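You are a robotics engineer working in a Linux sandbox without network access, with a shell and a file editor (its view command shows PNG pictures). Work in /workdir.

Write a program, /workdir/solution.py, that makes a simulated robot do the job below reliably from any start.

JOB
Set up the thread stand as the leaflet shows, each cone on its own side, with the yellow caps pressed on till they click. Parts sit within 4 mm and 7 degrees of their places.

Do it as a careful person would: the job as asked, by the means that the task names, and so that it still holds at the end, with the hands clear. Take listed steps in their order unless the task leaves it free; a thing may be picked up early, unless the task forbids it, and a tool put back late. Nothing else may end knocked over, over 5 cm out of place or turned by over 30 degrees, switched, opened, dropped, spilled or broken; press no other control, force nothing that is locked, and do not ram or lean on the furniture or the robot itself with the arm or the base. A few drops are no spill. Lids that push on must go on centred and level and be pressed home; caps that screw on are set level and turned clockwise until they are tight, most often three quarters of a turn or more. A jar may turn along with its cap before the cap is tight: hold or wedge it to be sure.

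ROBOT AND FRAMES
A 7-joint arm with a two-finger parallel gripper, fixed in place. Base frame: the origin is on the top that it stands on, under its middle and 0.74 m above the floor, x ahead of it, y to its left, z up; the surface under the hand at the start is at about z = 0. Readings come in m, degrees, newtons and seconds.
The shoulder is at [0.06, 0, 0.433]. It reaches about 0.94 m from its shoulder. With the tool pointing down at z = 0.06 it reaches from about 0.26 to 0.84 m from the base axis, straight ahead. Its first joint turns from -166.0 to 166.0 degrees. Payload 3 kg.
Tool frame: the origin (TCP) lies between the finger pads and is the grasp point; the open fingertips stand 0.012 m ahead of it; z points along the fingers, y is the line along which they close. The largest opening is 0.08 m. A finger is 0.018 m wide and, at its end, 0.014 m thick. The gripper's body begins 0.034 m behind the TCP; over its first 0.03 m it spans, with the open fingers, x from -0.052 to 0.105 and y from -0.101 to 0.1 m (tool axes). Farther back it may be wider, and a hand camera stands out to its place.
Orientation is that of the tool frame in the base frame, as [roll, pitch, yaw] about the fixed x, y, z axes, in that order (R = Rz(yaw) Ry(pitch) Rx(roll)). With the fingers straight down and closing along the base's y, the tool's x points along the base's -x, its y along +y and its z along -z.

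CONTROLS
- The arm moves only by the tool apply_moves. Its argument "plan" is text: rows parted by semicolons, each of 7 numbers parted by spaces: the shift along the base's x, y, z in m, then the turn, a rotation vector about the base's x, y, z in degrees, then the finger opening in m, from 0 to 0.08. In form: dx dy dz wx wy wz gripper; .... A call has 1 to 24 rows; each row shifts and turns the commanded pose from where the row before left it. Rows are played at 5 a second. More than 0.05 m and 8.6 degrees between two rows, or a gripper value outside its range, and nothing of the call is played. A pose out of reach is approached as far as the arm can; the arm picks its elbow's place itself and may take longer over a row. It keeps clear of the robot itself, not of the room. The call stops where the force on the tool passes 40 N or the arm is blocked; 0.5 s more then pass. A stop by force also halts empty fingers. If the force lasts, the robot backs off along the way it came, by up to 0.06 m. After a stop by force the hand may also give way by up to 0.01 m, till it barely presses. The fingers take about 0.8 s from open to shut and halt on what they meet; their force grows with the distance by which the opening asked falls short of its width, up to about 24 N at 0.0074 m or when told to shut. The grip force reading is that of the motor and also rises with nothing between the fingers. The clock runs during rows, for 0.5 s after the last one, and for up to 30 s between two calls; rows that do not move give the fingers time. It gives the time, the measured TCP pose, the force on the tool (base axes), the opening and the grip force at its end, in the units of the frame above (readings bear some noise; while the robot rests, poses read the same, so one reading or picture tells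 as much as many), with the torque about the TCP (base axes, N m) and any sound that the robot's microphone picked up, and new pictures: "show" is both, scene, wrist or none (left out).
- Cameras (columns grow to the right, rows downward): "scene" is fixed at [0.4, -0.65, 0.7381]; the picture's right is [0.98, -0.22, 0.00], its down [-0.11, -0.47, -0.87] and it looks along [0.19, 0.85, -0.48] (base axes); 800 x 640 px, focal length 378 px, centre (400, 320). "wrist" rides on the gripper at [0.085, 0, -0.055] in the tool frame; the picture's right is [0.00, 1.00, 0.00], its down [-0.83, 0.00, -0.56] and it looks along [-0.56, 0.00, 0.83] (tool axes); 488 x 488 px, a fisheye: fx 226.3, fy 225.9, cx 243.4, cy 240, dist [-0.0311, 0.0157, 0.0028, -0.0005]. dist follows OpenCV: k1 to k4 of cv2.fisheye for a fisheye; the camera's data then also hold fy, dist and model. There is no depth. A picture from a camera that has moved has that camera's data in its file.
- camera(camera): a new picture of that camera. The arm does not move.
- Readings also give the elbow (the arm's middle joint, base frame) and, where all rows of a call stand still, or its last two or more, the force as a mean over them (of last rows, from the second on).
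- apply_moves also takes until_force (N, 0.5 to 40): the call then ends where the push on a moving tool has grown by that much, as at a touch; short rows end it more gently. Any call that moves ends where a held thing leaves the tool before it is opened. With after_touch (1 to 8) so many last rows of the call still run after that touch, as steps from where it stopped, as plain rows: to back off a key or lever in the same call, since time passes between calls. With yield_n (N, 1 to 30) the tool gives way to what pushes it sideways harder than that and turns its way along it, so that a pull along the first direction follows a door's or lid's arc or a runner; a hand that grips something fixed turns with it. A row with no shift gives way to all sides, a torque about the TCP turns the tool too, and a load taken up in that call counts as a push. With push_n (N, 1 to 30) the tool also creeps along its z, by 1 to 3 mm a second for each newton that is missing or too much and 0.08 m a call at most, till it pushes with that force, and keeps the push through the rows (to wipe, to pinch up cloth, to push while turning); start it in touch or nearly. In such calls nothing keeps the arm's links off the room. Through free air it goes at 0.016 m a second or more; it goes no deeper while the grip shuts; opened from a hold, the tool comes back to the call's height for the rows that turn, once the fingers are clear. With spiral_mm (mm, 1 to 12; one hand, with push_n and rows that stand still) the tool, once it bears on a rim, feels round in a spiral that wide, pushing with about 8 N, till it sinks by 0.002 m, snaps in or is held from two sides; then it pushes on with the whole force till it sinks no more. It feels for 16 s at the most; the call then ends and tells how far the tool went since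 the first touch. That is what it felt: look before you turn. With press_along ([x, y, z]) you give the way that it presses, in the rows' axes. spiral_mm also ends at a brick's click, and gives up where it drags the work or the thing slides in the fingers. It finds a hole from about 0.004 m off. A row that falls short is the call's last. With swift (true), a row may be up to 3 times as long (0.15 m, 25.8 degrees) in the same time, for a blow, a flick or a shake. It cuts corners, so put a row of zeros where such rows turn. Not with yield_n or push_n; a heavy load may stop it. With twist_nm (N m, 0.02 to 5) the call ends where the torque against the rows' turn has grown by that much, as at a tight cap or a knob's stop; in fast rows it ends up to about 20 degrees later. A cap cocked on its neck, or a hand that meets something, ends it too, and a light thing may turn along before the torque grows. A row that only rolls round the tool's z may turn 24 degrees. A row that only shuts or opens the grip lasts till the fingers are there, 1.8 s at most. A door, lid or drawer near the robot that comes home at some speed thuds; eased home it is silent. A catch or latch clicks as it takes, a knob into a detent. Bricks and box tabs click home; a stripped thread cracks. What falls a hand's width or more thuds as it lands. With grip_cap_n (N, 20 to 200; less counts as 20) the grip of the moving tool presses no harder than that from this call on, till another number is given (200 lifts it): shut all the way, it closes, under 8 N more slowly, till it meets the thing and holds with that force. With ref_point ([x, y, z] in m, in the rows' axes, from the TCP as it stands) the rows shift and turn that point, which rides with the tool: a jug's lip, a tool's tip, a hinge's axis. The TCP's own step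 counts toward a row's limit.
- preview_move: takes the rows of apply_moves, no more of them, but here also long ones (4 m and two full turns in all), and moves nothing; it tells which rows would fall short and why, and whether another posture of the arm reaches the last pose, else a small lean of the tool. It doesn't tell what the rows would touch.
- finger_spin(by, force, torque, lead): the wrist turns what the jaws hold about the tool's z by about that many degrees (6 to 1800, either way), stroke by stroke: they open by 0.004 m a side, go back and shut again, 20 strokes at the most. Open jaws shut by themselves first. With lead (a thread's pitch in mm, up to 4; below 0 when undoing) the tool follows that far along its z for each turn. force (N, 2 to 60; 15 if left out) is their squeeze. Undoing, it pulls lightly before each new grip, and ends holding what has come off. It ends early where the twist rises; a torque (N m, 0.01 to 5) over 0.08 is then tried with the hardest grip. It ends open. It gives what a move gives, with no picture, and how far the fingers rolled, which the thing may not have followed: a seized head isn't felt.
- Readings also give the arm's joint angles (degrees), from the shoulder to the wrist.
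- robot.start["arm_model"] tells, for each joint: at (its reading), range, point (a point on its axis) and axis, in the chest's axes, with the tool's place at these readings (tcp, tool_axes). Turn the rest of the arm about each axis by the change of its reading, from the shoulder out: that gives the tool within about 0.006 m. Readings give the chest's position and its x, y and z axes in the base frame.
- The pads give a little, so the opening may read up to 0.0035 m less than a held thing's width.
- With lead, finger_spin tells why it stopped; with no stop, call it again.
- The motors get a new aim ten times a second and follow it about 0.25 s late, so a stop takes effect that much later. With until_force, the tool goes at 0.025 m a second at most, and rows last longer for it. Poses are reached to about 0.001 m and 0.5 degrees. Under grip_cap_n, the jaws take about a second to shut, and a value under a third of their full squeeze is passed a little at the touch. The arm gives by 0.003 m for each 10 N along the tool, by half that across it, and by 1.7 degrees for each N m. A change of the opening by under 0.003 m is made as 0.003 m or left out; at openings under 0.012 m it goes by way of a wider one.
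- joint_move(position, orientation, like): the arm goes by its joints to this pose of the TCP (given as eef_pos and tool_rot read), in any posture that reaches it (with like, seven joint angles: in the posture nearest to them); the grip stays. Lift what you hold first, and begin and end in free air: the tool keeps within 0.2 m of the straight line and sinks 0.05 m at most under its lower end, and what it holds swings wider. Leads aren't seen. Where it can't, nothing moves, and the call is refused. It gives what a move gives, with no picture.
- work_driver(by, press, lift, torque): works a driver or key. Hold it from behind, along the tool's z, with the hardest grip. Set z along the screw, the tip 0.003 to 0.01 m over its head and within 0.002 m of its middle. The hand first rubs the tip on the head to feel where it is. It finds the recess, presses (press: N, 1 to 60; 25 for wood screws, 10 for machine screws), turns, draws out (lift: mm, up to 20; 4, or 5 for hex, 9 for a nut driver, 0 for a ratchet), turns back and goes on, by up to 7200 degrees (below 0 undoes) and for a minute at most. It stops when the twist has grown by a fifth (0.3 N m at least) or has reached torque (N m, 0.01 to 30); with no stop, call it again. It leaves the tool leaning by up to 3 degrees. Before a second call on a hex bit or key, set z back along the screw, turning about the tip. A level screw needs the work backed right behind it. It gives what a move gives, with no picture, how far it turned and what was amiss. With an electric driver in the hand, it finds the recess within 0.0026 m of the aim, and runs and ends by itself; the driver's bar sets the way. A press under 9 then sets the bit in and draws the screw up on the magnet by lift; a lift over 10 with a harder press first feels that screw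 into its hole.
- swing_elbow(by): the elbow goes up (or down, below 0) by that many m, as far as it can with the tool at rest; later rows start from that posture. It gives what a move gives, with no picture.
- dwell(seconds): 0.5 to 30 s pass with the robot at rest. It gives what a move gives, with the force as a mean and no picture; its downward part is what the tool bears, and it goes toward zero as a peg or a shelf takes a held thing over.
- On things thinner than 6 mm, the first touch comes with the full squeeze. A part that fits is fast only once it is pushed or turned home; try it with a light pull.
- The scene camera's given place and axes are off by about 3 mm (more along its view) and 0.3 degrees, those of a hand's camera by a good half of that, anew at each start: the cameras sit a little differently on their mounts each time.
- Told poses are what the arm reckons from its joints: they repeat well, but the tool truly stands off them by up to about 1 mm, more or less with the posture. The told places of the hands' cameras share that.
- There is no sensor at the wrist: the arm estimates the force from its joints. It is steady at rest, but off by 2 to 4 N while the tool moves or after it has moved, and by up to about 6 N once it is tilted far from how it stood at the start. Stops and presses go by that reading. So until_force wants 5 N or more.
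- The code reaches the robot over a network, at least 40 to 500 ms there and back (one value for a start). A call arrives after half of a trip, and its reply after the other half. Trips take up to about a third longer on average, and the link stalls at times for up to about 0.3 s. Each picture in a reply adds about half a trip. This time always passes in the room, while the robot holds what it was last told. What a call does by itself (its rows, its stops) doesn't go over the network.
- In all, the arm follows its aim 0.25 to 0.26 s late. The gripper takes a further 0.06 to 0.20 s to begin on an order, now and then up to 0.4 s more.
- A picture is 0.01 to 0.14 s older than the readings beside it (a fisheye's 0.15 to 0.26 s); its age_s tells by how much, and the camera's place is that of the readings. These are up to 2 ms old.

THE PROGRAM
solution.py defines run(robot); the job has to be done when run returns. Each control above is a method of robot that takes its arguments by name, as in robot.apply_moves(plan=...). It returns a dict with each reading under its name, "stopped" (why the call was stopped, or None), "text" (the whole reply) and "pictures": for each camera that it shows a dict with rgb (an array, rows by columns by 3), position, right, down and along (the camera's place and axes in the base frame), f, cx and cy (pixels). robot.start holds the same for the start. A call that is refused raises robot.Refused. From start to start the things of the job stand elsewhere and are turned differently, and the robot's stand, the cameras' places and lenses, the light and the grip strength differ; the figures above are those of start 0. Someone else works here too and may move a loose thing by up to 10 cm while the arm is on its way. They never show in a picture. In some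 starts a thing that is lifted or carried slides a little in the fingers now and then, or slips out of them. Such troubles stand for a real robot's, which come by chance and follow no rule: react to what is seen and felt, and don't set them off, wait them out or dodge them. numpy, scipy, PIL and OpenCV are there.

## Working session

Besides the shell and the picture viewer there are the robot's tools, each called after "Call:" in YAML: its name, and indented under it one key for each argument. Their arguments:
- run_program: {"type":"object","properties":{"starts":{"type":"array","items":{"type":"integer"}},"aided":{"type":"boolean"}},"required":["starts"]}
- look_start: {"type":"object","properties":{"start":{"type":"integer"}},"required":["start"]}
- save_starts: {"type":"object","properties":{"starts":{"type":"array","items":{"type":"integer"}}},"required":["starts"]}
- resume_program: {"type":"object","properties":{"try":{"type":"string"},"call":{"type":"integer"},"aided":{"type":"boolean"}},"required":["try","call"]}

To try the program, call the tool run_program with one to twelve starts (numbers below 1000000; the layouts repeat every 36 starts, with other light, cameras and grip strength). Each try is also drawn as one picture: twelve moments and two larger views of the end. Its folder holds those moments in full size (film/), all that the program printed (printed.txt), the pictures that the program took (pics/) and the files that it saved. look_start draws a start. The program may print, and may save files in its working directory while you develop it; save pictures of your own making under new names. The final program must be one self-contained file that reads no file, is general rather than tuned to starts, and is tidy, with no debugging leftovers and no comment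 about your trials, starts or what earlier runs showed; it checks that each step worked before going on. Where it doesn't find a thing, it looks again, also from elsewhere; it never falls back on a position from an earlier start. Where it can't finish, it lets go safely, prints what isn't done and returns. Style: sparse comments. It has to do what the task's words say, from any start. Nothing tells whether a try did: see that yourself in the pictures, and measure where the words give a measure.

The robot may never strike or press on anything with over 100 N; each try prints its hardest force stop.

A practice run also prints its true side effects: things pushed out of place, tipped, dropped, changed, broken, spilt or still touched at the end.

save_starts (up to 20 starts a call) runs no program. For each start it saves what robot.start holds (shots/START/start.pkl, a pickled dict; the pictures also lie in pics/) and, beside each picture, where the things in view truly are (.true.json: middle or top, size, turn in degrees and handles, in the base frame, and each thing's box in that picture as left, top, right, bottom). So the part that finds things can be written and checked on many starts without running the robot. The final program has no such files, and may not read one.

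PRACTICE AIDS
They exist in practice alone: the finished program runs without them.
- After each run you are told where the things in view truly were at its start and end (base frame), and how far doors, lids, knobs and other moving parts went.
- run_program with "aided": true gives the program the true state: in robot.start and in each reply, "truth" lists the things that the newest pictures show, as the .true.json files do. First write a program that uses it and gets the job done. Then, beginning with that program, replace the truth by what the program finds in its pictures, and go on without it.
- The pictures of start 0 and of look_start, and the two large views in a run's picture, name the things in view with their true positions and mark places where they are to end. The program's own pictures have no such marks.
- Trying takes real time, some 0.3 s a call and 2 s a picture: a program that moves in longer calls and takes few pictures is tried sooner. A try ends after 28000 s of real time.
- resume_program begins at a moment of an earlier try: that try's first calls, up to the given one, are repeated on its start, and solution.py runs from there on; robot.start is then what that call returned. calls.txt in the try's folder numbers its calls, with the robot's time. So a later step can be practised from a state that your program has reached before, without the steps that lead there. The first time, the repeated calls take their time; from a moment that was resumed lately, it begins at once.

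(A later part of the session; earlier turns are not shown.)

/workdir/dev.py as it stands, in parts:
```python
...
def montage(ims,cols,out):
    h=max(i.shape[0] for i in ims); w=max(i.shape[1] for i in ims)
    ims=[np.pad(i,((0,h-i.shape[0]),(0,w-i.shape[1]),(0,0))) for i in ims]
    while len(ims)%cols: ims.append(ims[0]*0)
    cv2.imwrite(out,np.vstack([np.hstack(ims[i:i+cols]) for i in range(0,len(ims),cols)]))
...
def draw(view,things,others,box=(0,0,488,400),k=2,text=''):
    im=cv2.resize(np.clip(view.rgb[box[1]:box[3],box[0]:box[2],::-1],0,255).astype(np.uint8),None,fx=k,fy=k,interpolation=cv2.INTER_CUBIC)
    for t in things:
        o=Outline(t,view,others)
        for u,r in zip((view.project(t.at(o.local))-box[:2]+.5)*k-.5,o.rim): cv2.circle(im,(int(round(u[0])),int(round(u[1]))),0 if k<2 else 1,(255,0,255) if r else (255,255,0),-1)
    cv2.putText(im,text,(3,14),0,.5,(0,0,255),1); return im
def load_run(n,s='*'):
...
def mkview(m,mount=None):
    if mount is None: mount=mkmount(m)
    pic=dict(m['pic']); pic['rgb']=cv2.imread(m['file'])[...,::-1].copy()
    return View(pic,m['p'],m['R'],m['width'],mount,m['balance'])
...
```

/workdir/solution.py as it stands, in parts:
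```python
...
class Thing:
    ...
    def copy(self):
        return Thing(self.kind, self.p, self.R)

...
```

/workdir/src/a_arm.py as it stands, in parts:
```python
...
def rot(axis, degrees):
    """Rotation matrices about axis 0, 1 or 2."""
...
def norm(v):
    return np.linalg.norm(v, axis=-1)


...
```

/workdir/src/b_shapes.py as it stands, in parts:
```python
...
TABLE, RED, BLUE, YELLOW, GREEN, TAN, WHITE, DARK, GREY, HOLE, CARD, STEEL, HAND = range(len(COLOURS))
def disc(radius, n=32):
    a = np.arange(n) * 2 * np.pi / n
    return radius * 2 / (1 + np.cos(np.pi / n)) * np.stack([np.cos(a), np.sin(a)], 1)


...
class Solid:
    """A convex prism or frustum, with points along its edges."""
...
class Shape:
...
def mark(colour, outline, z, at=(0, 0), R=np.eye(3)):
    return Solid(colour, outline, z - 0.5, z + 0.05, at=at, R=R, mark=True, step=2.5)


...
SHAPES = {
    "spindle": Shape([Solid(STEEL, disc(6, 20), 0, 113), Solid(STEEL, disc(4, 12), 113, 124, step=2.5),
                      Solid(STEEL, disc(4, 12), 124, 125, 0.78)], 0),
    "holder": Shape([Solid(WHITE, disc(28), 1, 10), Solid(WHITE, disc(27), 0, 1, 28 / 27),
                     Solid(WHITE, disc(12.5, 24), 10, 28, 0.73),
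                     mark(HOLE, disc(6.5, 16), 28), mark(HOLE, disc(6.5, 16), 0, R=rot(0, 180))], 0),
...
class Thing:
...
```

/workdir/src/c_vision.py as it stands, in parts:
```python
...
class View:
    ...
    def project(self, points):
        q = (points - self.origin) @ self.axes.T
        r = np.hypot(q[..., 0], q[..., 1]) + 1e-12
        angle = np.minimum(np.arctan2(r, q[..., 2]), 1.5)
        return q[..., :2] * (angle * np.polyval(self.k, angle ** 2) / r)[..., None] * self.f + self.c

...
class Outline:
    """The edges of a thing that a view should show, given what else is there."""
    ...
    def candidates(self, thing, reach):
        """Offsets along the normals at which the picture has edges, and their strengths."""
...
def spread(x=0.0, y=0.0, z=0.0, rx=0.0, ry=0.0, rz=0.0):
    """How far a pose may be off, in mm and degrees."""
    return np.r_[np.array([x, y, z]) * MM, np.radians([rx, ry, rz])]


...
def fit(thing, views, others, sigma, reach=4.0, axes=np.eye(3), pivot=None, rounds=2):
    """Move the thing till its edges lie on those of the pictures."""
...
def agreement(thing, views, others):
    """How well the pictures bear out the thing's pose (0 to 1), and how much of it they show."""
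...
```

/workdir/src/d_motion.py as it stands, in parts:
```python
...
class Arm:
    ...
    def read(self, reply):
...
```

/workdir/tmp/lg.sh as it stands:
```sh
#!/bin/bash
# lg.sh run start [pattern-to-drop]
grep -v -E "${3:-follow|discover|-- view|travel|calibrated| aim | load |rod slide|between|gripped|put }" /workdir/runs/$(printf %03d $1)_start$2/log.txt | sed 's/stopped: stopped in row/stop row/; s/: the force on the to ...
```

```bash
cd /workdir && for s in 0 1 2 22 26; do echo == $s; tmp/lg.sh 12 $s 'follow|discover|travel|calibrated|-- view| aim ' | grep -E "cap" | head -32; done
```

```text
== 0
 294.0 c164 pick cap left cost 1.78 tilt 15 6
 306.7 c171    between cap 0.92 err  -0.4  -1.0  -1.2 lean 0.0/0
 311.4 c174    held cap 0.90 err   0.3  -0.3  -0.7 lean 0.3/0
 311.4 c174 put cap left cost 0.25 yaw 90
 316.4 c177    held cap 0.87 err   0.2  -1.0  -1.2 lean 0.3/0
 319.3 c179    held cap 0.85 err   0.2  -0.9  -0.4 lean 0.3/0
 332.3 c188    seated cap 0.93 err  -0.2  -1.7   0.3 lean 0.2/0 [-0.2 -0.5 -0.3]
 332.3 c188 pick cap right cost 2.55 tilt 30 20
 345.4 c195    between cap 0.83 err  -0.1   1.1  -0.8 lean 0.0/0
 349.6 c198    held cap 0.79 err  -0.1   1.1  -0.5 lean 0.4/0
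 349.6 c198 put cap right cost 0.35 yaw 225
 354.7 c201    held cap 0.74 err  -0.8  -1.3  -0.4 lean 0.2/1
 354.7 c201      slid cap 0.80 err  -0.9  -1.8   1.2 lean 6.1/1
 357.7 c203    held cap 0.82 err  -0.8  -1.5   0.8 lean 0.3/7
 361.4 c206 put cap right cost 0.24 yaw 240
 363.4 c208    held cap 0.80 err  -0.2  -1.3   1.2 lean 0.1/7
 366.4 c210    held cap 0.79 err  -0.2  -2.1   0.8 lean 0.2/7
 376.1 c216 put cap right cost 0.23 yaw 240
 378.0 c218    held cap 0.67 err   0.1  -1.2  -0.5 lean 1.4/2
 378.0 c218      slid cap 0.84 err   0.2  -2.2   1.6 lean 11.5/2
 380.4 c220    held cap 0.80 err  -0.7  -1.3   1.7 lean 11.8/4
 385.2 c223 put cap right cost 0.16 yaw 240
 387.1 c225    held cap 0.78 err  -0.3  -1.9   0.6 lean 1.7/6
 390.2 c227    held cap 0.86 err  -0.5  -1.6   0.8 lean 1.4/7
 394.2 c230 put cap right cost 0.15 yaw 240
 396.2 c232    held cap 0.79 err  -0.2  -1.6   0.6 lean 0.5/6
 399.1 c234    held cap 0.86 err  -0.3  -2.2   0.6 lean 0.5/5
 402.9 c237 TROUBLE the cap won't go on [0.206 0.336 0.186]
== 1
 277.7 c158 pick cap left cost 0.35 tilt 0 2
 289.6 c165    between cap 0.71 err  -1.2  -0.2  -0.9 lean 0.0/0
 293.5 c168    held cap 0.62 err  -1.1  -0.5   0.3 lean 0.5/0
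 293.5 c168      slid cap 0.84 err  -1.8  -0.8   1.3 lean 10.3/0
 293.5 c168 put cap left cost 0.42 yaw 15
 298.6 c171    held cap 0.83 err  -2.6  -0.7   0.4 lean 0.3/10
 301.3 c173    held cap 0.81 err  -1.9  -1.7  -0.4 lean 0.0/11
 305.0 c176 put cap left cost 0.28 yaw 15
 306.7 c178    held cap 0.82 err  -2.6  -1.0  -0.6 lean 0.1/11
 309.5 c180    held cap 0.80 err  -2.2  -0.7   0.2 lean 0.3/11
 313.4 c183 put cap left cost 0.28 yaw 15
 315.3 c185    held cap 0.82 err  -2.2  -0.6   0.2 lean 0.1/11
 318.1 c187    held cap 0.81 err  -2.1  -0.7   0.1 lean 0.2/11
 321.8 c190 put cap left cost 0.29 yaw 15
 323.7 c192    held cap 0.82 err  -2.1  -1.0  -0.6 lean 0.2/10
 326.5 c194    held cap 0.80 err  -1.8  -0.8  -0.7 lean 0.2/10
 330.1 c197 put cap left cost 0.3 yaw 15
 332.0 c199    held cap 0.83 err  -2.3  -1.0  -0.0 lean 0.3/10
 334.8 c201    held cap 0.80 err  -2.0  -1.0   0.2 lean 0.3/11
 338.6 c204 TROUBLE the cap won't go on [0.455 0.237 0.183]
 347.4 c210 pick cap right cost 3.96 tilt 30 13
 360.1 c217    between cap 0.89 err   1.2   0.5  -0.6 lean 0.0/0
 364.0 c220    held cap 0.88 err   1.5   0.4  -0.1 lean 0.6/0
 364.0 c220 put cap right cost 0.43 yaw 255
 370.2 c223    held cap 0.80 err  -0.5  -1.4  -0.2 lean 0.3/1
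 373.0 c225    held cap 0.80 err  -0.6  -1.0  -0.7 lean 0.5/1
 386.1 c234    seated cap 0.95 err  -0.1  -1.4   3.0 lean 1.0/0 [-0.5 -0.8  2.2]
== 2
 278.6 c150 pick cap right cost 0.44 tilt 0 23
 291.8 c157    between cap 0.61 err  -1.5  -0.3  -1.0 lean 0.0/0
 296.4 c160    held cap 0.57 err  -0.8   0.4   0.2 lean 1.0/0
 296.4 c160      slid cap 0.68 err  -1.2   0.4   0.7 lean 2.8/0
 296.4 c160 put cap right cost 0.3 yaw 0
 301.0 c163    held cap 0.63 err  -1.3   0.8   0.4 lean 0.1/3
 304.2 c165    held cap 0.62 err  -0.4   0.5   0.8 lean 0.1/3
 308.5 c168 put cap right cost 0.26 yaw 0
 310.6 c170    held cap 0.62 err  -0.9  -0.1   0.5 lean 0.3/2
 313.7 c172    held cap 0.60 err  -0.5  -0.1  -0.4 lean 0.2/2
 318.0 c175 put cap right cost 0.25 yaw 0
 320.2 c177    held cap 0.51 err  -1.2   0.1  -0.3 lean 1.0/1
 320.2 c177      slid cap 0.63 err  -1.5   0.2   0.1 lean 2.6/1
 323.3 c179    held cap 0.59 err  -1.0   0.4   0.8 lean 0.2/3
 327.5 c182 put cap right cost 0.3 yaw 0
 329.7 c184    held cap 0.57 err  -0.6   0.0   0.8 lean 0.3/3
 332.8 c186    held cap 0.60 err  -1.6  -0.1   0.5 lean 0.1/2
 337.2 c189 put cap right cost 0.29 yaw 0
 339.3 c191    held cap 0.59 err  -0.8  -0.3   0.3 lean 0.1/2
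 342.4 c193    held cap 0.60 err  -0.5   0.6   0.3 lean 0.4/2
 346.6 c196 TROUBLE the cap won't go on [0.474 0.228 0.183]
== 22
 263.5 c157 pick cap left cost 0.68 tilt 0 5
 274.6 c164    between cap 0.76 err  -1.2  -0.3  -1.4 lean 0.0/0
 278.2 c167    held cap 0.80 err  -0.0  -1.1  -1.3 lean 0.6/0
 278.2 c167 put cap left cost 0.24 yaw 315
 282.7 c170    held cap 0.82 err   0.2  -0.3  -1.1 lean 0.5/1
 285.6 c172    held cap 0.80 err  -0.7  -0.3  -1.0 lean 0.5/1
 297.4 c181    seated cap 0.85 err  -0.4  -0.6  -1.7 lean 0.4/0 [-0.4 -1.1 -2.4]
 297.4 c181 pick cap right cost 2.65 tilt 30 15
 303.5 c184 TROUBLE the cap has been moved [0.676 0.507 0.126]
 306.0 c186 pick cap right cost 2.73 tilt 30 15
 316.3 c193    between cap 0.90 err   0.4   0.1  -1.4 lean 0.0/0
 320.0 c196    held cap 0.89 err   0.2   0.1  -0.8 lean 0.4/0
 320.0 c196 put cap right cost 0.47 yaw 120
 327.2 c199    held cap 0.69 err  -0.4  -0.4  -0.7 lean 0.1/1
 329.8 c201    held cap 0.67 err  -1.1  -0.4  -0.2 lean 0.2/1
 341.6 c210    seated cap 0.95 err  -0.8  -0.8   2.4 lean 0.8/0 [-0.5 -0.7  1.7]
== 26
 331.8 c165 pick cap left cost 0.9 tilt 0 3
 345.6 c172    between cap 0.87 err  -0.8  -0.6  -1.2 lean 0.0/0
 350.4 c175    held cap 0.91 err  -0.2  -0.4  -0.8 lean 0.7/0
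 350.4 c175 put cap left cost 0.22 yaw 165
 356.4 c178    held cap 0.88 err  -0.3  -1.1  -0.7 lean 0.4/1
 359.8 c180    held cap 0.84 err   0.1  -0.8  -1.0 lean 0.3/1
 374.8 c189    seated cap 0.91 err  -0.1  -0.6  -0.8 lean 0.5/0 [-0.3 -0.7 -1.7]
 374.8 c189 pick cap right cost 2.33 tilt 15 3
 392.2 c197    between cap 0.88 err  -1.1  -0.6  -0.9 lean 0.0/0
 397.5 c200    held cap 0.90 err  -0.5  -0.2  -0.9 lean 0.5/0
 397.5 c200 put cap right cost 0.34 yaw 135
 405.4 c204    held cap 0.84 err  -0.0  -0.6   0.1 lean 0.2/0
 408.8 c206    held cap 0.85 err  -0.6  -0.9  -1.0 lean 0.3/0
 423.4 c215    seated cap 0.92 err  -1.0  -0.7  -0.2 lean 0.6/0 [-0.3 -0.5 -1.1]
```

```bash
cd /workdir && cat > tmp/c1.py <<'E'
exec(open('/workdir/dev.py').read())
ims=[]
for s,calls in ((1,(165,168,171,173)),(2,(157,160,163,165)),(0,(195,198,201,203))):
    R=load_run(12,s)
    for c in calls:
        m=[m for m in R.values() if m['call']==c][0]
        v=mkview(m); tr=[t for t in m['truth'] if t['name']=='spindle cap']
        t=min(tr,key=lambda t:norm(np.array(t['centre'])-m['p']))
        print(s,c,t['centre'],t['size'] if 'size' in t else '',t['tilt'],t.get('foot_top_z'), np.round(m['p'],4))
        ims.append(draw(v,[],[],(190,210,300,320),4,f'{s} {c}'))
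montage(ims,4,'/workdir/tmp/a.png')
E
python3 tmp/c1.py
```

```text
1 165 [0.712, 0.233, 0.013] [0.026, 0.026, 0.017] 0 [0.004, 0.021] [0.7119 0.2331 0.0171]
1 168 [0.712, 0.233, 0.062] [0.026, 0.026, 0.017] 0 [0.054, 0.071] [0.7118 0.233  0.0672]
1 171 [0.457, 0.24, 0.178] [0.026, 0.026, 0.017] 10 [0.167, 0.19] [0.4554 0.2398 0.1829]
1 173 [0.456, 0.238, 0.154] [0.026, 0.026, 0.017] 11 [0.143, 0.165] [0.455  0.2368 0.1582]
2 157 [0.582, 0.265, 0.013] [0.026, 0.026, 0.017] 0 [0.004, 0.021] [0.5814 0.2644 0.0171]
2 160 [0.582, 0.265, 0.062] [0.026, 0.026, 0.017] 0 [0.054, 0.071] [0.5819 0.2648 0.0672]
2 163 [0.475, 0.23, 0.178] [0.026, 0.026, 0.017] 3 [0.169, 0.187] [0.4745 0.2302 0.183 ]
2 165 [0.474, 0.229, 0.153] [0.026, 0.026, 0.017] 3 [0.144, 0.163] [0.4744 0.2289 0.1584]
0 195 [0.305, 0.049, 0.013] [0.026, 0.026, 0.017] 0 [0.004, 0.021] [0.3053 0.05   0.0204]
0 198 [0.305, 0.049, 0.063] [0.026, 0.026, 0.017] 0 [0.054, 0.071] [0.3049 0.0497 0.0706]
0 201 [0.208, 0.34, 0.179] [0.026, 0.026, 0.017] 1 [0.17, 0.187] [0.2076 0.339  0.1867]
0 203 [0.208, 0.34, 0.153] [0.026, 0.026, 0.017] 7 [0.142, 0.163] [0.2075 0.3386 0.1603]
```

View /workdir/tmp/a.png

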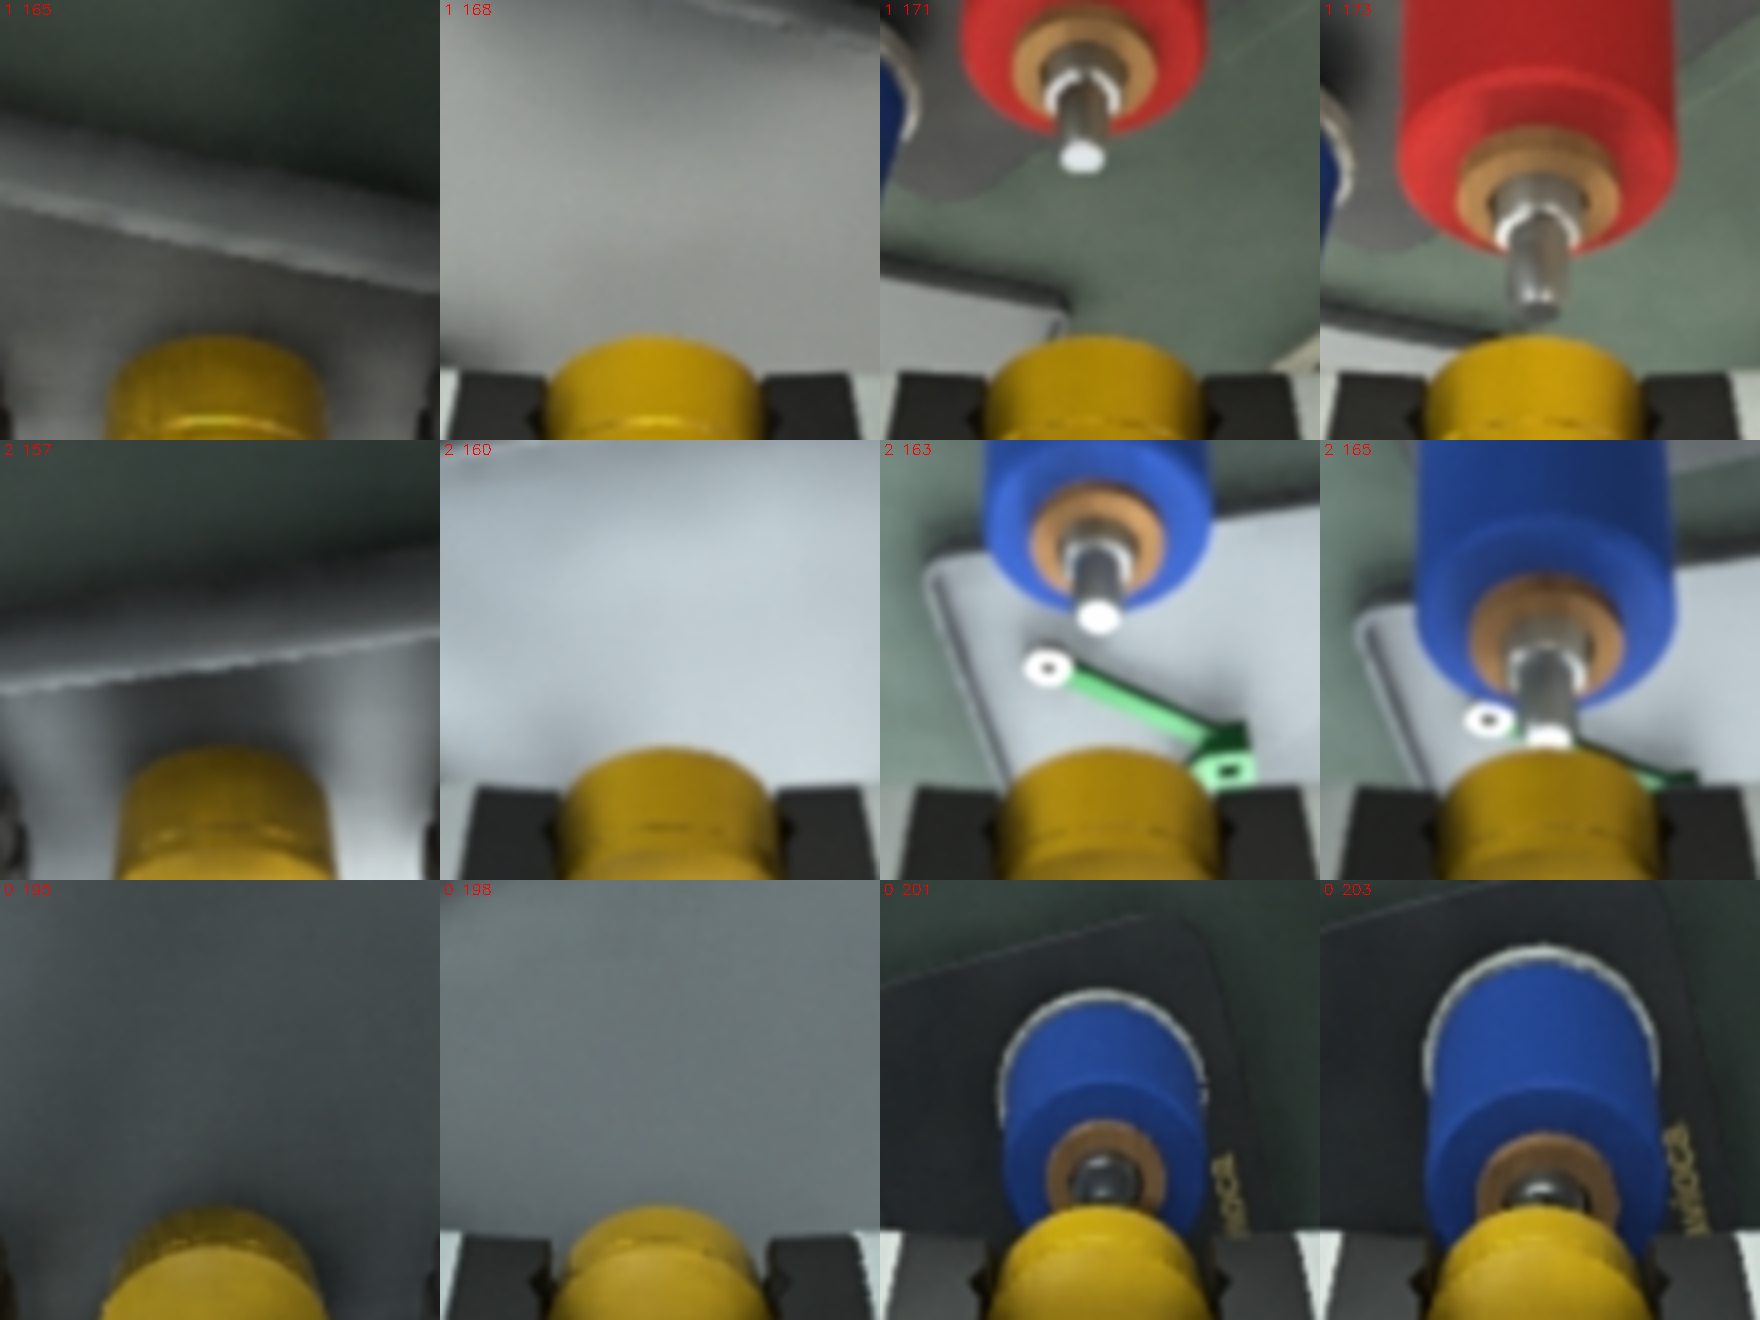

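```bash
cd /workdir && awk '$2>="c150" && $2<="c175" && length($2)==4' runs/012_start2/log.txt | grep -v -E "travel|-- view" | cut -c1-130 | head -60; echo; awk '$2>="c198" && $2<="c216" && length($2)==4' runs/012_start0/log.txt | grep -v -E "travel|-- view" | cut -c1-130
```

```text
 278.6 c150    follow foot 0.71 err   1.9   1.4   0.2 yaw  0.4 lean 0.0/0
 278.6 c150    seated blue cone 0.82 err   1.2  -0.2  -0.7 lean 0.9/0 [-0.9 -1.5 -0.8]
 278.6 c150 pick cap right cost 0.44 tilt 0 23
 283.3 c153    follow cone tray 0.69 err   3.4  -1.7   0.5 yaw  0.3 lean 0.0/0
 283.3 c153    follow red cone 0.89 err  -0.1  -1.2  -0.2 lean 0.0/0
 283.3 c153    follow cap 0.80 err  -0.4  -0.7  -1.0 lean 0.0/0
 283.3 c153    follow guide 0.64 err  -0.2  -1.0  -0.5 yaw  0.3 lean 0.0/0
 283.3 c153    aim cap 0.00 err  -0.5  -0.7  -1.0 lean 0.0/0
 287.9 c155    follow cone tray 0.63 err   6.0  -2.3   0.5 yaw  0.1 lean 0.0/0
 287.9 c155    follow cap 0.78 err  -0.6  -0.4  -1.0 lean 0.0/0
 287.9 c155    follow guide 0.53 err   0.3  -0.4  -0.5 yaw -0.4 lean 0.0/0
 287.9 c155    aim cap 0.00 err  -0.5  -0.5  -1.0 lean 0.0/0
 291.8 c157    between cap 0.61 err  -1.5  -0.3  -1.0 lean 0.0/0
 293.4 c158 gripped 0.0249 in tool [ 0.9  0.  13.6]
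 296.4 c160    held cap 0.57 err  -0.8   0.4   0.2 lean 1.0/0
 296.4 c160      slid cap 0.68 err  -1.2   0.4   0.7 lean 2.8/0
 296.4 c160 load [ 1.6  0.3 12.9] [-0.046  0.    -0.999] 0.0249
 296.4 c160 put cap right cost 0.3 yaw 0
 301.0 c163    held cap 0.63 err  -1.3   0.8   0.4 lean 0.1/3
 301.0 c163 load [ 1.6  0.3 13. ] [-0.047  0.001 -0.999] 0.0249
 301.0 c163    follow cone tray 0.62 err   7.1  -4.1   0.5 yaw  0.4 lean 0.0/0
 301.0 c163    follow foot 0.69 err   1.7   1.1   0.2 yaw  0.2 lean 0.0/0
 301.0 c163    follow spindle 0.35 err   1.5  -0.0  -0.4 lean 0.4/0
 304.2 c165    held cap 0.62 err  -0.4   0.5   0.8 lean 0.1/3
 304.2 c165 load [ 1.6  0.3 13. ] [-0.048  0.002 -0.999] 0.0249
 304.2 c165    follow foot 0.70 err   1.9   0.4   0.2 yaw -0.2 lean 0.0/0
 307.3 c167    stopped: stopped in row 4: the force on the tool changed by as much as was asked; the commanded pose now lies on th
 307.3 c167 entered 11.4 of 0.011 short 0.0 [-0.1  0.1  2. ]
 308.5 c168 put cap right cost 0.26 yaw 0
 310.6 c170    held cap 0.62 err  -0.9  -0.1   0.5 lean 0.3/2
 310.6 c170 load [ 1.6  0.3 13. ] [-0.051  0.002 -0.999] 0.0249
 310.6 c170    follow cone tray 0.61 err   7.0  -4.5   0.5 yaw  0.4 lean 0.0/0
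 310.6 c170    follow foot 0.68 err   1.6   0.9   0.2 yaw  0.2 lean 0.0/0
 310.6 c170    follow spindle 0.32 err   1.2  -0.6  -0.4 lean 0.5/0
 313.7 c172    held cap 0.60 err  -0.5  -0.1  -0.4 lean 0.2/2
 313.7 c172 load [ 1.6  0.3 13. ] [-0.05   0.002 -0.999] 0.0249
 313.7 c172    follow foot 0.70 err   2.1   0.2   0.2 yaw -0.1 lean 0.0/0
 316.8 c174    stopped: stopped in row 5: the force on the tool changed by as much as was asked; the commanded pose now lies on th
 316.8 c174 entered 11.1 of 0.011 short 0.0 [-0.4 -0.3  0.5]
 318.0 c175 put cap right cost 0.25 yaw 0

 349.6 c198    held cap 0.79 err  -0.1   1.1  -0.5 lean 0.4/0
 349.6 c198 load [-7.9  0.2 14.5] [ 0.495 -0.    -0.869] 0.0248
 349.6 c198 put cap right cost 0.35 yaw 225
 354.7 c201    held cap 0.74 err  -0.8  -1.3  -0.4 lean 0.2/1
 354.7 c201      slid cap 0.80 err  -0.9  -1.8   1.2 lean 6.1/1
 354.7 c201 load [-5.8  0.3 13.8] [ 0.399 -0.    -0.917] 0.0248
 354.7 c201    follow cone tray 0.69 err  -0.5  -2.5   0.4 yaw  0.1 lean 0.0/0
 357.7 c203    held cap 0.82 err  -0.8  -1.5   0.8 lean 0.3/7
 357.7 c203 load [-5.8  0.3 13.9] [ 0.395  0.    -0.919] 0.0248
 357.7 c203    follow foot 0.62 err   0.9   1.8   0.2 yaw -0.6 lean 0.0/0
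 360.3 c205    stopped: stopped in row 3: the force on the tool changed by as much as was asked; the commanded pose now lies on th
 360.3 c205 entered 13.0 of 0.011 short 0.0 [-2.2 -0.1  2.2]
 361.4 c206 put cap right cost 0.24 yaw 240
 363.4 c208    held cap 0.80 err  -0.2  -1.3   1.2 lean 0.1/7
 363.4 c208 load [-5.8  0.3 13.9] [ 0.392  0.001 -0.92 ] 0.0248
 363.4 c208    follow foot 0.63 err   1.0   2.0   0.2 yaw -1.4 lean 0.0/0
 363.4 c208    follow spindle 0.30 err  -0.6   1.2  -0.4 lean 0.8/0
 366.4 c210    held cap 0.79 err  -0.2  -2.1   0.8 lean 0.2/7
 366.4 c210 load [-5.8  0.3 14. ] [ 0.39   0.001 -0.921] 0.0248
 366.4 c210    follow foot 0.67 err   1.5   0.2   0.2 yaw -0.9 lean 0.0/0
 369.4 c212 entered 2.5 of 0.011 short 0.0 [-2.1  0.9  2.4]
 370.7 c213    stopped: stopped in row 2: the force on the tool changed by as much as was asked; the commanded pose now lies on th
 370.7 c213 down 1.8 [-2.7  0.1  3.9] 1
 374.0 c214    stopped: stopped in row 13: the force on the tool changed by as much as was asked; the commanded pose now lies on t
 374.0 c214    SOUND heard: snap
 374.0 c214 pressed -0.2 [-1.6  0.1  4.5] 2
 374.9 c215 eased 4.9 [-0.7  2.  -0.6] 2
 376.1 c216 put cap right cost 0.23 yaw 240
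```

```bash
cd /workdir && cat > tmp/c1.py <<'E'
exec(open('/workdir/dev.py').read())
ims=[]
for s,calls in ((1,(165,168)),(2,(157,160)),(26,(175,200))):
    R=load_run(12,s)
    for c in calls:
        m=[m for m in R.values() if m['call']==c][0]
        v=mkview(m); tr=[t for t in m['truth'] if t['name']=='spindle cap']
        t=min(tr,key=lambda t:norm(np.array(t['centre'])-m['p']))
        th=Thing('cap',np.array(t['centre'])-[0,0,.0085],np.eye(3))
        fit(th,[v],[],spread(1,1,0.3),3)
        print(s,c,np.round((th.middle-t['centre'])*1000,1),agreement(th,[v],[]))
        u=v.project(th.middle).astype(int); b=(u[0]-42,u[1]-42,u[0]+42,u[1]+42)
        ims+=[draw(v,[],[],b,5,f'{s} {c}'),draw(v,[th],[],b,5,'')]
montage(ims,4,'/workdir/tmp/a.png')
E
python3 tmp/c1.py
```

```text
1 165 [-1.6 -0.5 -0.5] (np.float64(0.6737427067896915), np.float64(0.7705395354462248))
1 168 [-0.5 -0.2 -0.2] (np.float64(0.7290176355628442), np.float64(0.5072357235251234))
2 157 [-2.1 -0.1 -0.4] (np.float64(0.5761080084279425), np.float64(0.770539535446225))
2 160 [-0.3  0.3 -0.1] (np.float64(0.6413823315844636), np.float64(0.5006916447423397))
26 175 [-0.7 -0.9 -0.3] (np.float64(0.8932227666885619), np.float64(0.4671237602135617))
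26 200 [-0.9 -0.7 -0.1] (np.float64(0.8870738917435964), np.float64(0.5474559544124504))
```

View /workdir/tmp/a.png

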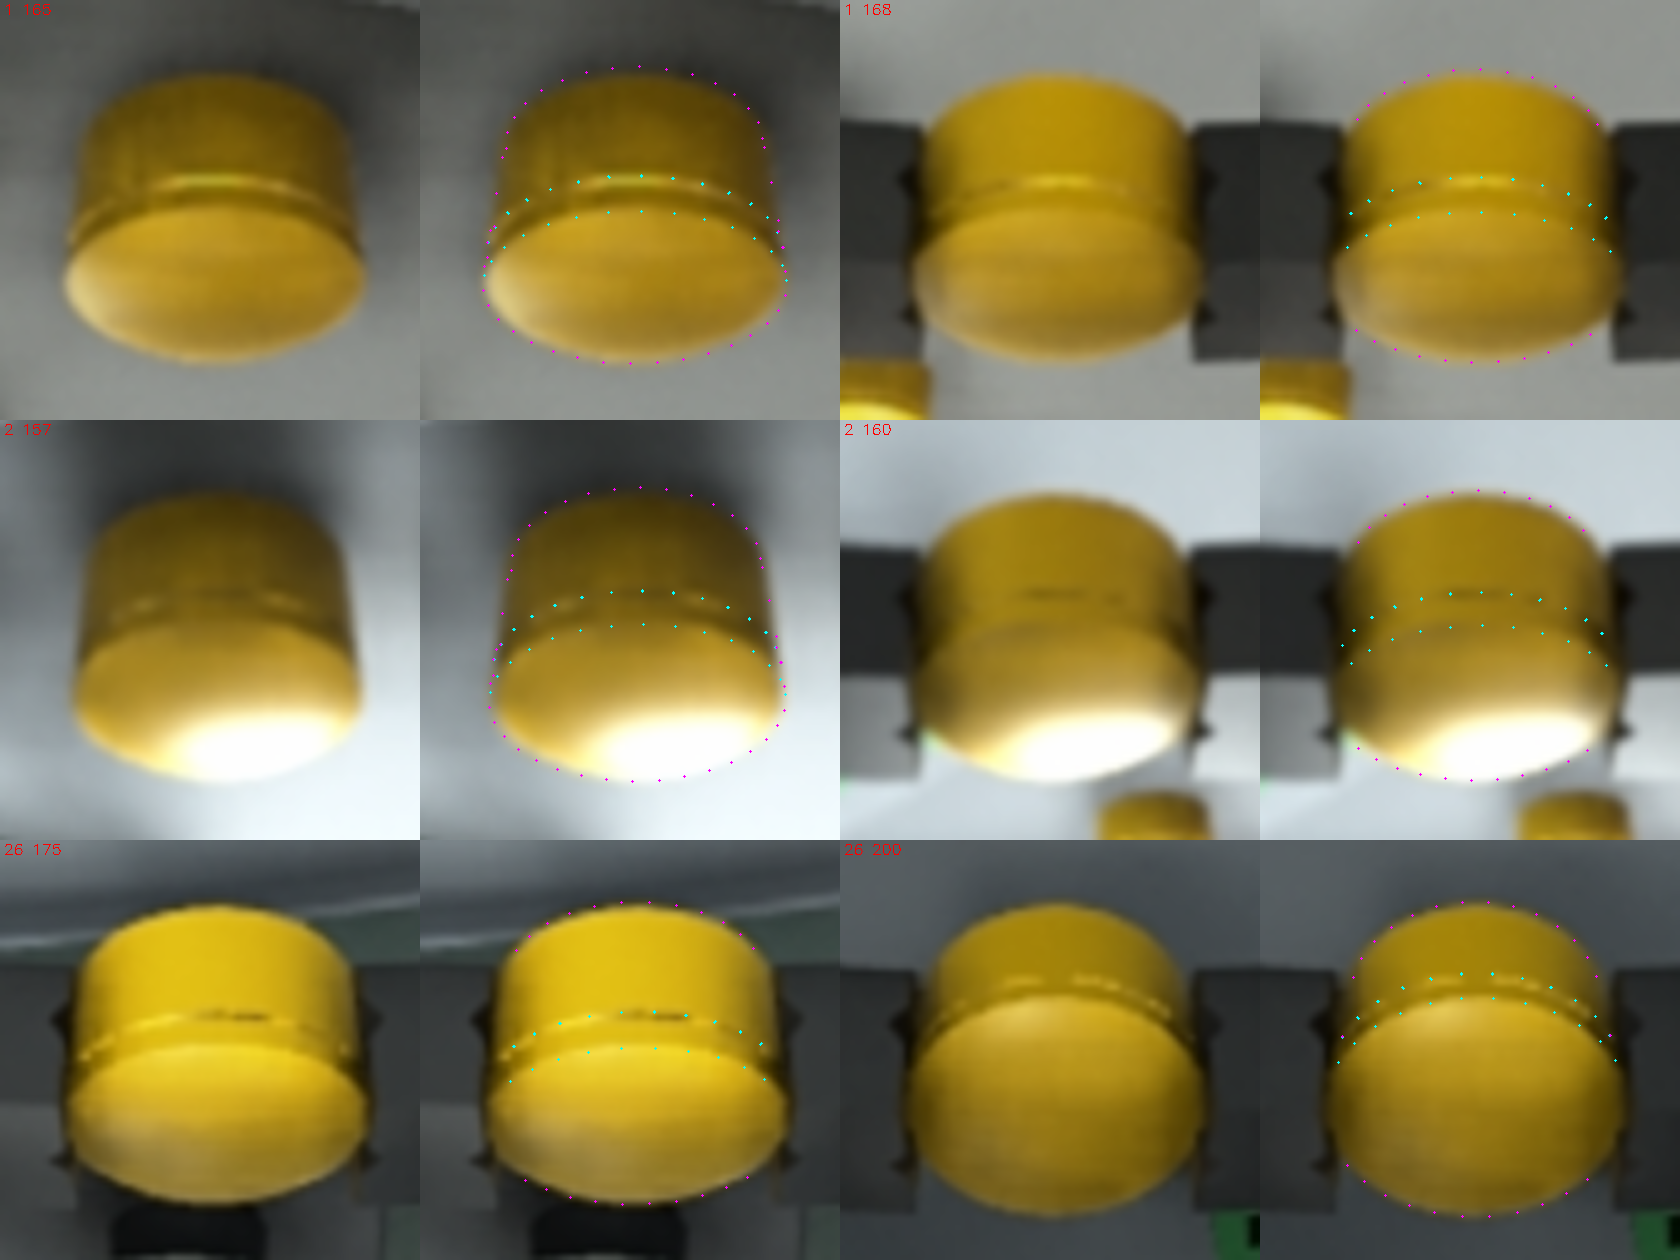

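```bash
cd /workdir && sed -n 178,186p runs/012_start26/calls.txt | cut -c1-200; grep -n "c18[0-9] " runs/012_start26/log.txt | cut -c1-130 | head -20
cat > tmp/exp_cap.py <<'E'
import numpy as np
def run(robot):
    r=robot.start; p0=np.array(r['eef_pos']); cur=p0.copy()
    def go(p,step=0.01,**k):
        nonlocal cur,r
        d=p-cur; n=max(1,min(24,int(np.ceil(np.linalg.norm(d)/step))))
        r=robot.apply_moves(plan='; '.join(['%.6f %.6f %.6f 0 0 0 0'%tuple(d/n)]*n),**k)
        cur=np.array(r['eef_pos']) if r['stopped'] else p.copy()
        return r
    def tr(n): return [(t['centre'],t['yaw'],t['tilt']) for t in r['truth'] if t['name']==n]
    go(p0,show='scene'); print(p0,tr('spindle cap'),tr('cone spindle'),tr('thread stand foot'))
    for ax in (0,1):
        out=[]
        for o in (0,1,2,3,4,-1,-2,-3,-4):
            d=np.zeros(3); d[ax]=o/1000
            go(p0+d); go(p0+d-[0,0,.006]); go(p0+d-[0,0,.016],.002,until_force=6)
            out.append((o,round((p0[2]-r['eef_pos'][2])*1000,1)))
            go(np.r_[cur[:2],p0[2]])
        print(ax,out)
    d=np.array([.003,.002,0]); go(p0+d); go(p0+d-[0,0,.016],.002,until_force=6); print(np.round((np.array(r['eef_pos'])-p0)*1000,1))
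    r=robot.apply_moves(plan='0 0 0 0 0 0 0; 0 0 0 0 0 0 0',push_n=9,spiral_mm=6,press_along=[0,0,-1],show='scene')
    print(r['text'][:400]); print(np.round((np.array(r['eef_pos'])-p0)*1000,1),tr('spindle cap'),tr('cone spindle'),tr('thread stand foot'))
E
cp tmp/exp_cap.py solution.py
```

```text
178 356.4 s apply_moves
179 358.7 s apply_moves
180 359.8 s apply_moves
181 361.3 s apply_moves
182 363.2 s apply_moves
183 364.6 s apply_moves
184 368.4 s apply_moves
185 369.6 s apply_moves
186 371.1 s apply_moves
369: 359.8 c180 -- view 60 tcp [0.553 0.21  0.16 ] cpu 23
370: 359.8 c180    held cap 0.84 err   0.1  -0.8  -1.0 lean 0.3/1
371: 359.8 c180 load [ 0.7 -0.  13.9] [ 0.013 -0.001 -1.   ] 0.0247
372: 359.8 c180    follow foot 0.74 err  -0.2   0.2   0.5 yaw  0.2 lean 0.0/0
373: 363.2 c182 entered 3.0 of 0.011 short 0.0 [-0.6 -0.1  1.6]
374: 364.6 c183 down -0.9 [ 0.2 -0.5  6.7] 0
375: 368.4 c184    stopped: stopped in row 15: the force on the tool changed by as much as was asked; the commanded pose now lies 
376: 368.4 c184    SOUND heard: snap
377: 368.4 c184 pressed -2.2 [-2.2 -0.7  1.9] 1
378: 369.6 c185 eased 1.8 [-2.4 -0.5 -1.2] 1
379: 374.8 c189 -- view 61 tcp [0.557 0.212 0.232] cpu 23
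380: 374.8 c189    follow foot 0.75 err  -0.3  -0.1   0.5 yaw  0.2 lean 0.0/0
381: 374.8 c189    seated cap 0.91 err  -0.1  -0.6  -0.8 lean 0.5/0 [-0.3 -0.7 -1.7]
382: 374.8 c189 pick cap right cost 2.33 tilt 15 3
```

Call:
resume_program:
  try: "012_start26"
  call: 180
  aided: true

```text
start 26: the program ran to its end; ended at 483 s after 76 calls; force stops 0; side effects: ts cap0 is still touched; picture: runs/013_start26/film.png
truly, at the start (base frame, m): thread stand foot middle [0.533, 0.155, 0.018], turned -129.0 degrees; cone spindle middle [0.848, 0.359, 0.067], turned -130.0 degrees; cone holder middle [0.747, 0.417, 0.018], turned -130.0 degrees; red thread cone middle [0.367, -0.121, 0.044], turned -126.0 degrees; cone spindle middle [0.803, 0.305, 0.067], turned -130.0 degrees; cone holder middle [0.683, 0.34, 0.018], turned -130.0 degrees; blue thread cone middle [0.432, -0.033, 0.044], turned -126.0 degrees; guide mast middle [0.759, 0.251, 0.091], turned -130.0 degrees; thread guide middle [0.297, -0.001, 0.013], turned -126.0 degrees; spindle cap middle [0.384, 0.028, 0.013], turned -126.0 degrees; spindle cap middle [0.295, -0.093, 0.013], turned -126.0 degrees; thread cone tray middle [0.343, -0.035, 0.007], turned -126.0 degrees
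truly, at the end (base frame, m): thread stand foot middle [0.533, 0.155, 0.018], turned -129.0 degrees; cone spindle middle [0.555, 0.207, 0.073], turned -50.0 degrees; cone holder middle [0.485, 0.123, 0.042], turned 86.0 degrees; red thread cone middle [0.555, 0.207, 0.079], turned -78.0 degrees; cone spindle middle [0.484, 0.123, 0.073], turned -172.0 degrees; cone holder middle [0.554, 0.209, 0.043], turned -139.0 degrees; blue thread cone middle [0.485, 0.122, 0.078], turned -112.0 degrees; guide mast middle [0.758, 0.251, 0.091], turned -130.0 degrees; thread guide middle [0.297, -0.001, 0.013], turned -126.0 degrees; spindle cap middle [0.561, 0.207, 0.144], turned -89.0 degrees; spindle cap middle [0.295, -0.093, 0.013], turned -126.0 degrees; spindle tray middle [0.749, 0.35, 0.014], turned -130.0 degrees; thread stand leaflet middle [0.739, -0.045, 0.133], turned -135.0 degrees; thread cone tray middle [0.343, -0.035, 0.007], turned -126.0 degrees
[0.5535 0.2103 0.1595] [([0.553, 0.21, 0.155], -89.0, 1), ([0.295, -0.093, 0.013], -126.0, 0)] [([0.553, 0.209, 0.073], -47.0, 0), ([0.484, 0.123, 0.073], -172.0, 0)] [([0.533, 0.155, 0.018], -129.0, 0)]
0 [(0, np.float64(16.1)), (1, np.float64(16.1)), (2, np.float64(11.4)), (3, np.float64(11.3)), (4, np.float64(11.3)), (-1, np.float64(16.7)), (-2, np.float64(16.6)), (-3, np.float64(11.6)), (-4, np.float64(11.2))]
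1 [(0, np.float64(16.4)), (1, np.float64(16.3)), (2, np.float64(11.4)), (3, np.float64(11.2)), (4, np.float64(11.5)), (-1, np.float64(15.8)), (-2, np.float64(16.1)), (-3, np.float64(11.2)), (-4, np.float64(11.6))]
[  3.6   1.2 -11.4]
t: 482.8
eef_pos: [0.5612, 0.2069, 0.1483]
tool_rot: [180.0, -0.7, -98.6]
ft_force: [0.8, 0.4, 7.5]
mean force: [-0.2, -0.03, 8.58]
ft_torque: [0.01, 0.21, -0.11]
grip_width: 0.0247
gripper_force: 45.2
joint angles: [18.3, 28.4, 3.7, 127.3, -5.8, 24.8, -54.6]
elbow: [0.2701, 0.075, 0.6721]
joints allow a turn about the tool's z of: [220.0, -190.0]
the tool went since the first touch: [0.0033, -0.0
[  7.7  -3.4 -11.2] [([0.561, 0.207, 0.144], -89.0, 1), ([0.295, -0.093, 0.013], -126.0, 0)] [([0.555, 0.207, 0.073], -50.0, 3), ([0.484, 0.123, 0.073], -172.0, 0)] [([0.533, 0.155, 0.018], -129.0, 0)]
```

```bash
cd /workdir
grep -n -E " c(9[5-9]|10[0-6]) " runs/012_start2/log.txt | grep -v -E "follow|travel" | cut -c1-170; sed -n 96,102p runs/012_start2/calls.txt; echo; grep -E " c(13[6-9]|14[0-6]) " runs/011_start3/log.txt | grep -v -E "follow|travel" | cut -c1-170;  sed -n 138,144p runs/011_start3/calls.txt; grep -h "slid " runs/01[012]*/log.txt | grep -v cap | cut -c1-120; grep -h "rod slide" runs/01[12]*/log.txt | awk '{ if ($5>2.5||$5<-2.5) print }' | head -20
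```

```text
227: 177.9 c95 -- view 32 tcp [0.084 0.273 0.075] cpu 19
231: 177.9 c95    aim holder 0.00 err   0.4   0.6   0.0 lean 0.0/0
232: 181.8 c97 -- view 33 tcp [0.085 0.267 0.03 ] cpu 19
233: 181.8 c97    between holder 0.52 err   1.1   0.9   0.0 lean 0.0/0
234: 183.4 c98 gripped 0.0228 in tool [ 7.3  0.6 24.6]
235: 184.8 c99    stopped: stopped in row 4: the held thing left the tool; the commanded pose is now the measured one
236: 184.8 c99 TROUBLE the holder didn't come along [0.085 0.267 0.066]
238: 195.6 c104 -- view 34 tcp [0.104 0.325 0.219] cpu 19
240: 198.5 c106 -- view 35 tcp [0.037 0.304 0.219] cpu 19
241: 198.5 c106 pick holder right cost 3.16 tilt 15 6
96 180.8 s apply_moves
97 181.8 s apply_moves
98 183.4 s apply_moves
99 184.8 s apply_moves
100 186.4 s apply_moves
101 188.0 s apply_moves
102 193.4 s joint_move

 279.3 c137 -- view 47 tcp [0.632 0.424 0.115] cpu 19
 279.3 c137    aim blue cone 0.00 err  -0.5   0.2   0.3 lean 0.0/0
 283.4 c139 -- view 48 tcp [0.632 0.424 0.07 ] cpu 19
 283.4 c139    between blue cone 0.77 err  -0.4   0.0   0.3 lean 0.0/0
 285.6 c140 gripped 0.0398 in tool [ 0.3 -0.5 65.8]
 288.6 c142 -- view 49 tcp [0.632 0.423 0.121] cpu 20
 288.6 c142    held blue cone 0.76 err   0.3  -0.2   0.8 lean 0.2/0
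 288.6 c142 load [ 0.4 -0.1 65.8] [-0.003 -0.002 -1.   ] 0.0398
 288.6 c142 put blue cone right cost 0.07 yaw 285
 290.6 c143    stopped: the held thing left the tool; the commanded pose is now the measured one
 290.6 c143 TROUBLE the arm was stopped on its way
138 282.3 s apply_moves
139 283.4 s apply_moves
140 285.6 s apply_moves
141 287.4 s apply_moves
142 288.6 s apply_moves
143 290.6 s joint_move
  68.6 c32      slid spindle 0.65 err   4.3   1.6  -3.8 lean 1.6/0
 110.1 c61      slid spindle 0.33 err  -1.1   0.3  -3.0 lean 4.5/1
 115.2 c66      slid spindle 0.29 err   4.3  -1.6  -1.5 lean 6.6/5
 115.2 c66      slid spindle 0.32 err   3.3  -1.5   0.9 lean 9.6/5
 132.9 c82      slid spindle 0.29 err  14.7  -3.3   0.2 lean 12.5/4
 164.3 c89      slid holder 0.71 err  -0.1  -0.2   0.4 lean 0.4/0
 385.9 c241      slid guide 0.64 err  -0.0   0.4   0.1 yaw -1.4 lean 2.3/0
  77.7 c31    rod slide 8.0 -0.01
  83.4 c34    rod slide 6.8 -0.0
  86.6 c36    rod slide 7.8 -0.02
 123.8 c56    rod slide 6.0 -0.0
 127.1 c58    rod slide 5.5 -0.0
 362.5 c224    rod slide -3.5 -0.0
  92.9 c36    rod slide -3.7 0.03
  96.2 c38    rod slide -3.7 0.03
 103.2 c43    rod slide -4.2 0.04
```

```bash
cd /workdir && cat > tmp/c2.py <<'E'
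exec(open('/workdir/dev.py').read())
data=[]
for n,s in ((12,0),(12,1),(12,2),(12,22),(12,26),(11,17)):
    R=load_run(n,s); k=0
    for m in R.values():
        if not m['mount'].any(): continue
        for t in m['truth']:
            if t['name']=='spindle cap' and t['tilt']==0 and norm(np.array(t['centre'])-m['p'])<0.06 and t['centre'][2]<0.1:
                v=mkview(m); data.append((s,v,np.array(t['centre'])+[0,0,-.0005*(t['centre'][2]<.02)],m['load'] is not None))
print(len(data))
def shape(r0,r1,zs,r2,zr,rd,ch):
    return Shape([Solid(YELLOW, disc(r0), ch, zs, r1/r0), Solid(YELLOW, disc(r2), zs, zr), Solid(YELLOW, disc(r2), zr, 17, rd/r2),
                  Solid(YELLOW, disc(r0-ch), 0, ch, r0/(r0-ch)), mark(HOLE, disc(4.2, 12), 0, R=rot(0, 180))], 0)
def score(par,show=False):
    SHAPES['cap']=shape(*par); out=[]; errs=[]
    for s,v,c,h in data:
        th=Thing('cap',c-[0,0,.0085],np.eye(3)); fit(th,[v],[],spread(2,2,0.1),3)
        o=Outline(th,v,[]); uv,off,st=o.candidates(th,2); e=(st*np.exp(-.5*(off/.6)**2)).max(1); out.append((e*o.weight*o.rim).sum()/(o.weight*o.rim).sum())
        errs.append(np.r_[((th.middle-c)@v.tool_R)[:2]*1000,h,agreement(th,[v],[])[0]])
    errs=np.array(errs)
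    if show: print(np.round(par,2),round(np.mean(out),3),'free',errs[errs[:,2]==0].mean(0).round(2),errs[errs[:,2]==0].std(0).round(2),'held',errs[errs[:,2]==1].mean(0).round(2))
    return np.mean(out)
par=np.array([12,12.7,13.5,12.8,16.9,12.7,1.0]); best=score(par,True)
par=np.array([12.3,12.5,13.5,12.8,15.8,7,1.0]); best=score(par,True)
for it in range(3):
    for i,st in ((0,.25),(1,.25),(3,.2),(4,.4),(5,2),(6,.4),(2,.5)):
        for d in (1,-1):
            while True:
                q=par.copy(); q[i]+=d*st/(1+it*.5)
                if q[4]>16.9 or q[5]>=q[3] or q[5]<1 or q[6]<.1 or q[2]>q[4]-.2: break
                s=score(q)
                if s>best+.001: par,best=q,s
                else: break
    score(par,True)
E
time python3 tmp/c2.py
```

```text
33
[12.  12.7 13.5 12.8 16.9 12.7  1. ] 0.632 free [1.25 0.22 0.   0.86] [0.53 0.38 0.   0.11] held [1.29 0.1  1.   0.8 ]
[12.3 12.5 13.5 12.8 15.8  7.   1. ] 0.66 free [0.56 0.23 0.   0.86] [0.39 0.38 0.   0.08] held [0.47 0.13 1.   0.84]
[12.8 13.  13.5 12.8 15.8  7.   1.4] 0.772 free [0.38 0.23 0.   0.88] [0.4  0.38 0.   0.1 ] held [0.34 0.12 1.   0.86]
[12.8  13.   13.83 12.93 15.8   7.    1.4 ] 0.792 free [0.41 0.23 0.   0.88] [0.4  0.38 0.   0.1 ] held [0.37 0.12 1.   0.86]
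[12.8  13.   13.83 12.93 15.8   7.    1.4 ] 0.792 free [0.41 0.23 0.   0.88] [0.4  0.38 0.   0.1 ] held [0.37 0.12 1.   0.86]
real	0m20.672s
user	0m18.723s
sys	0m0.562s
```

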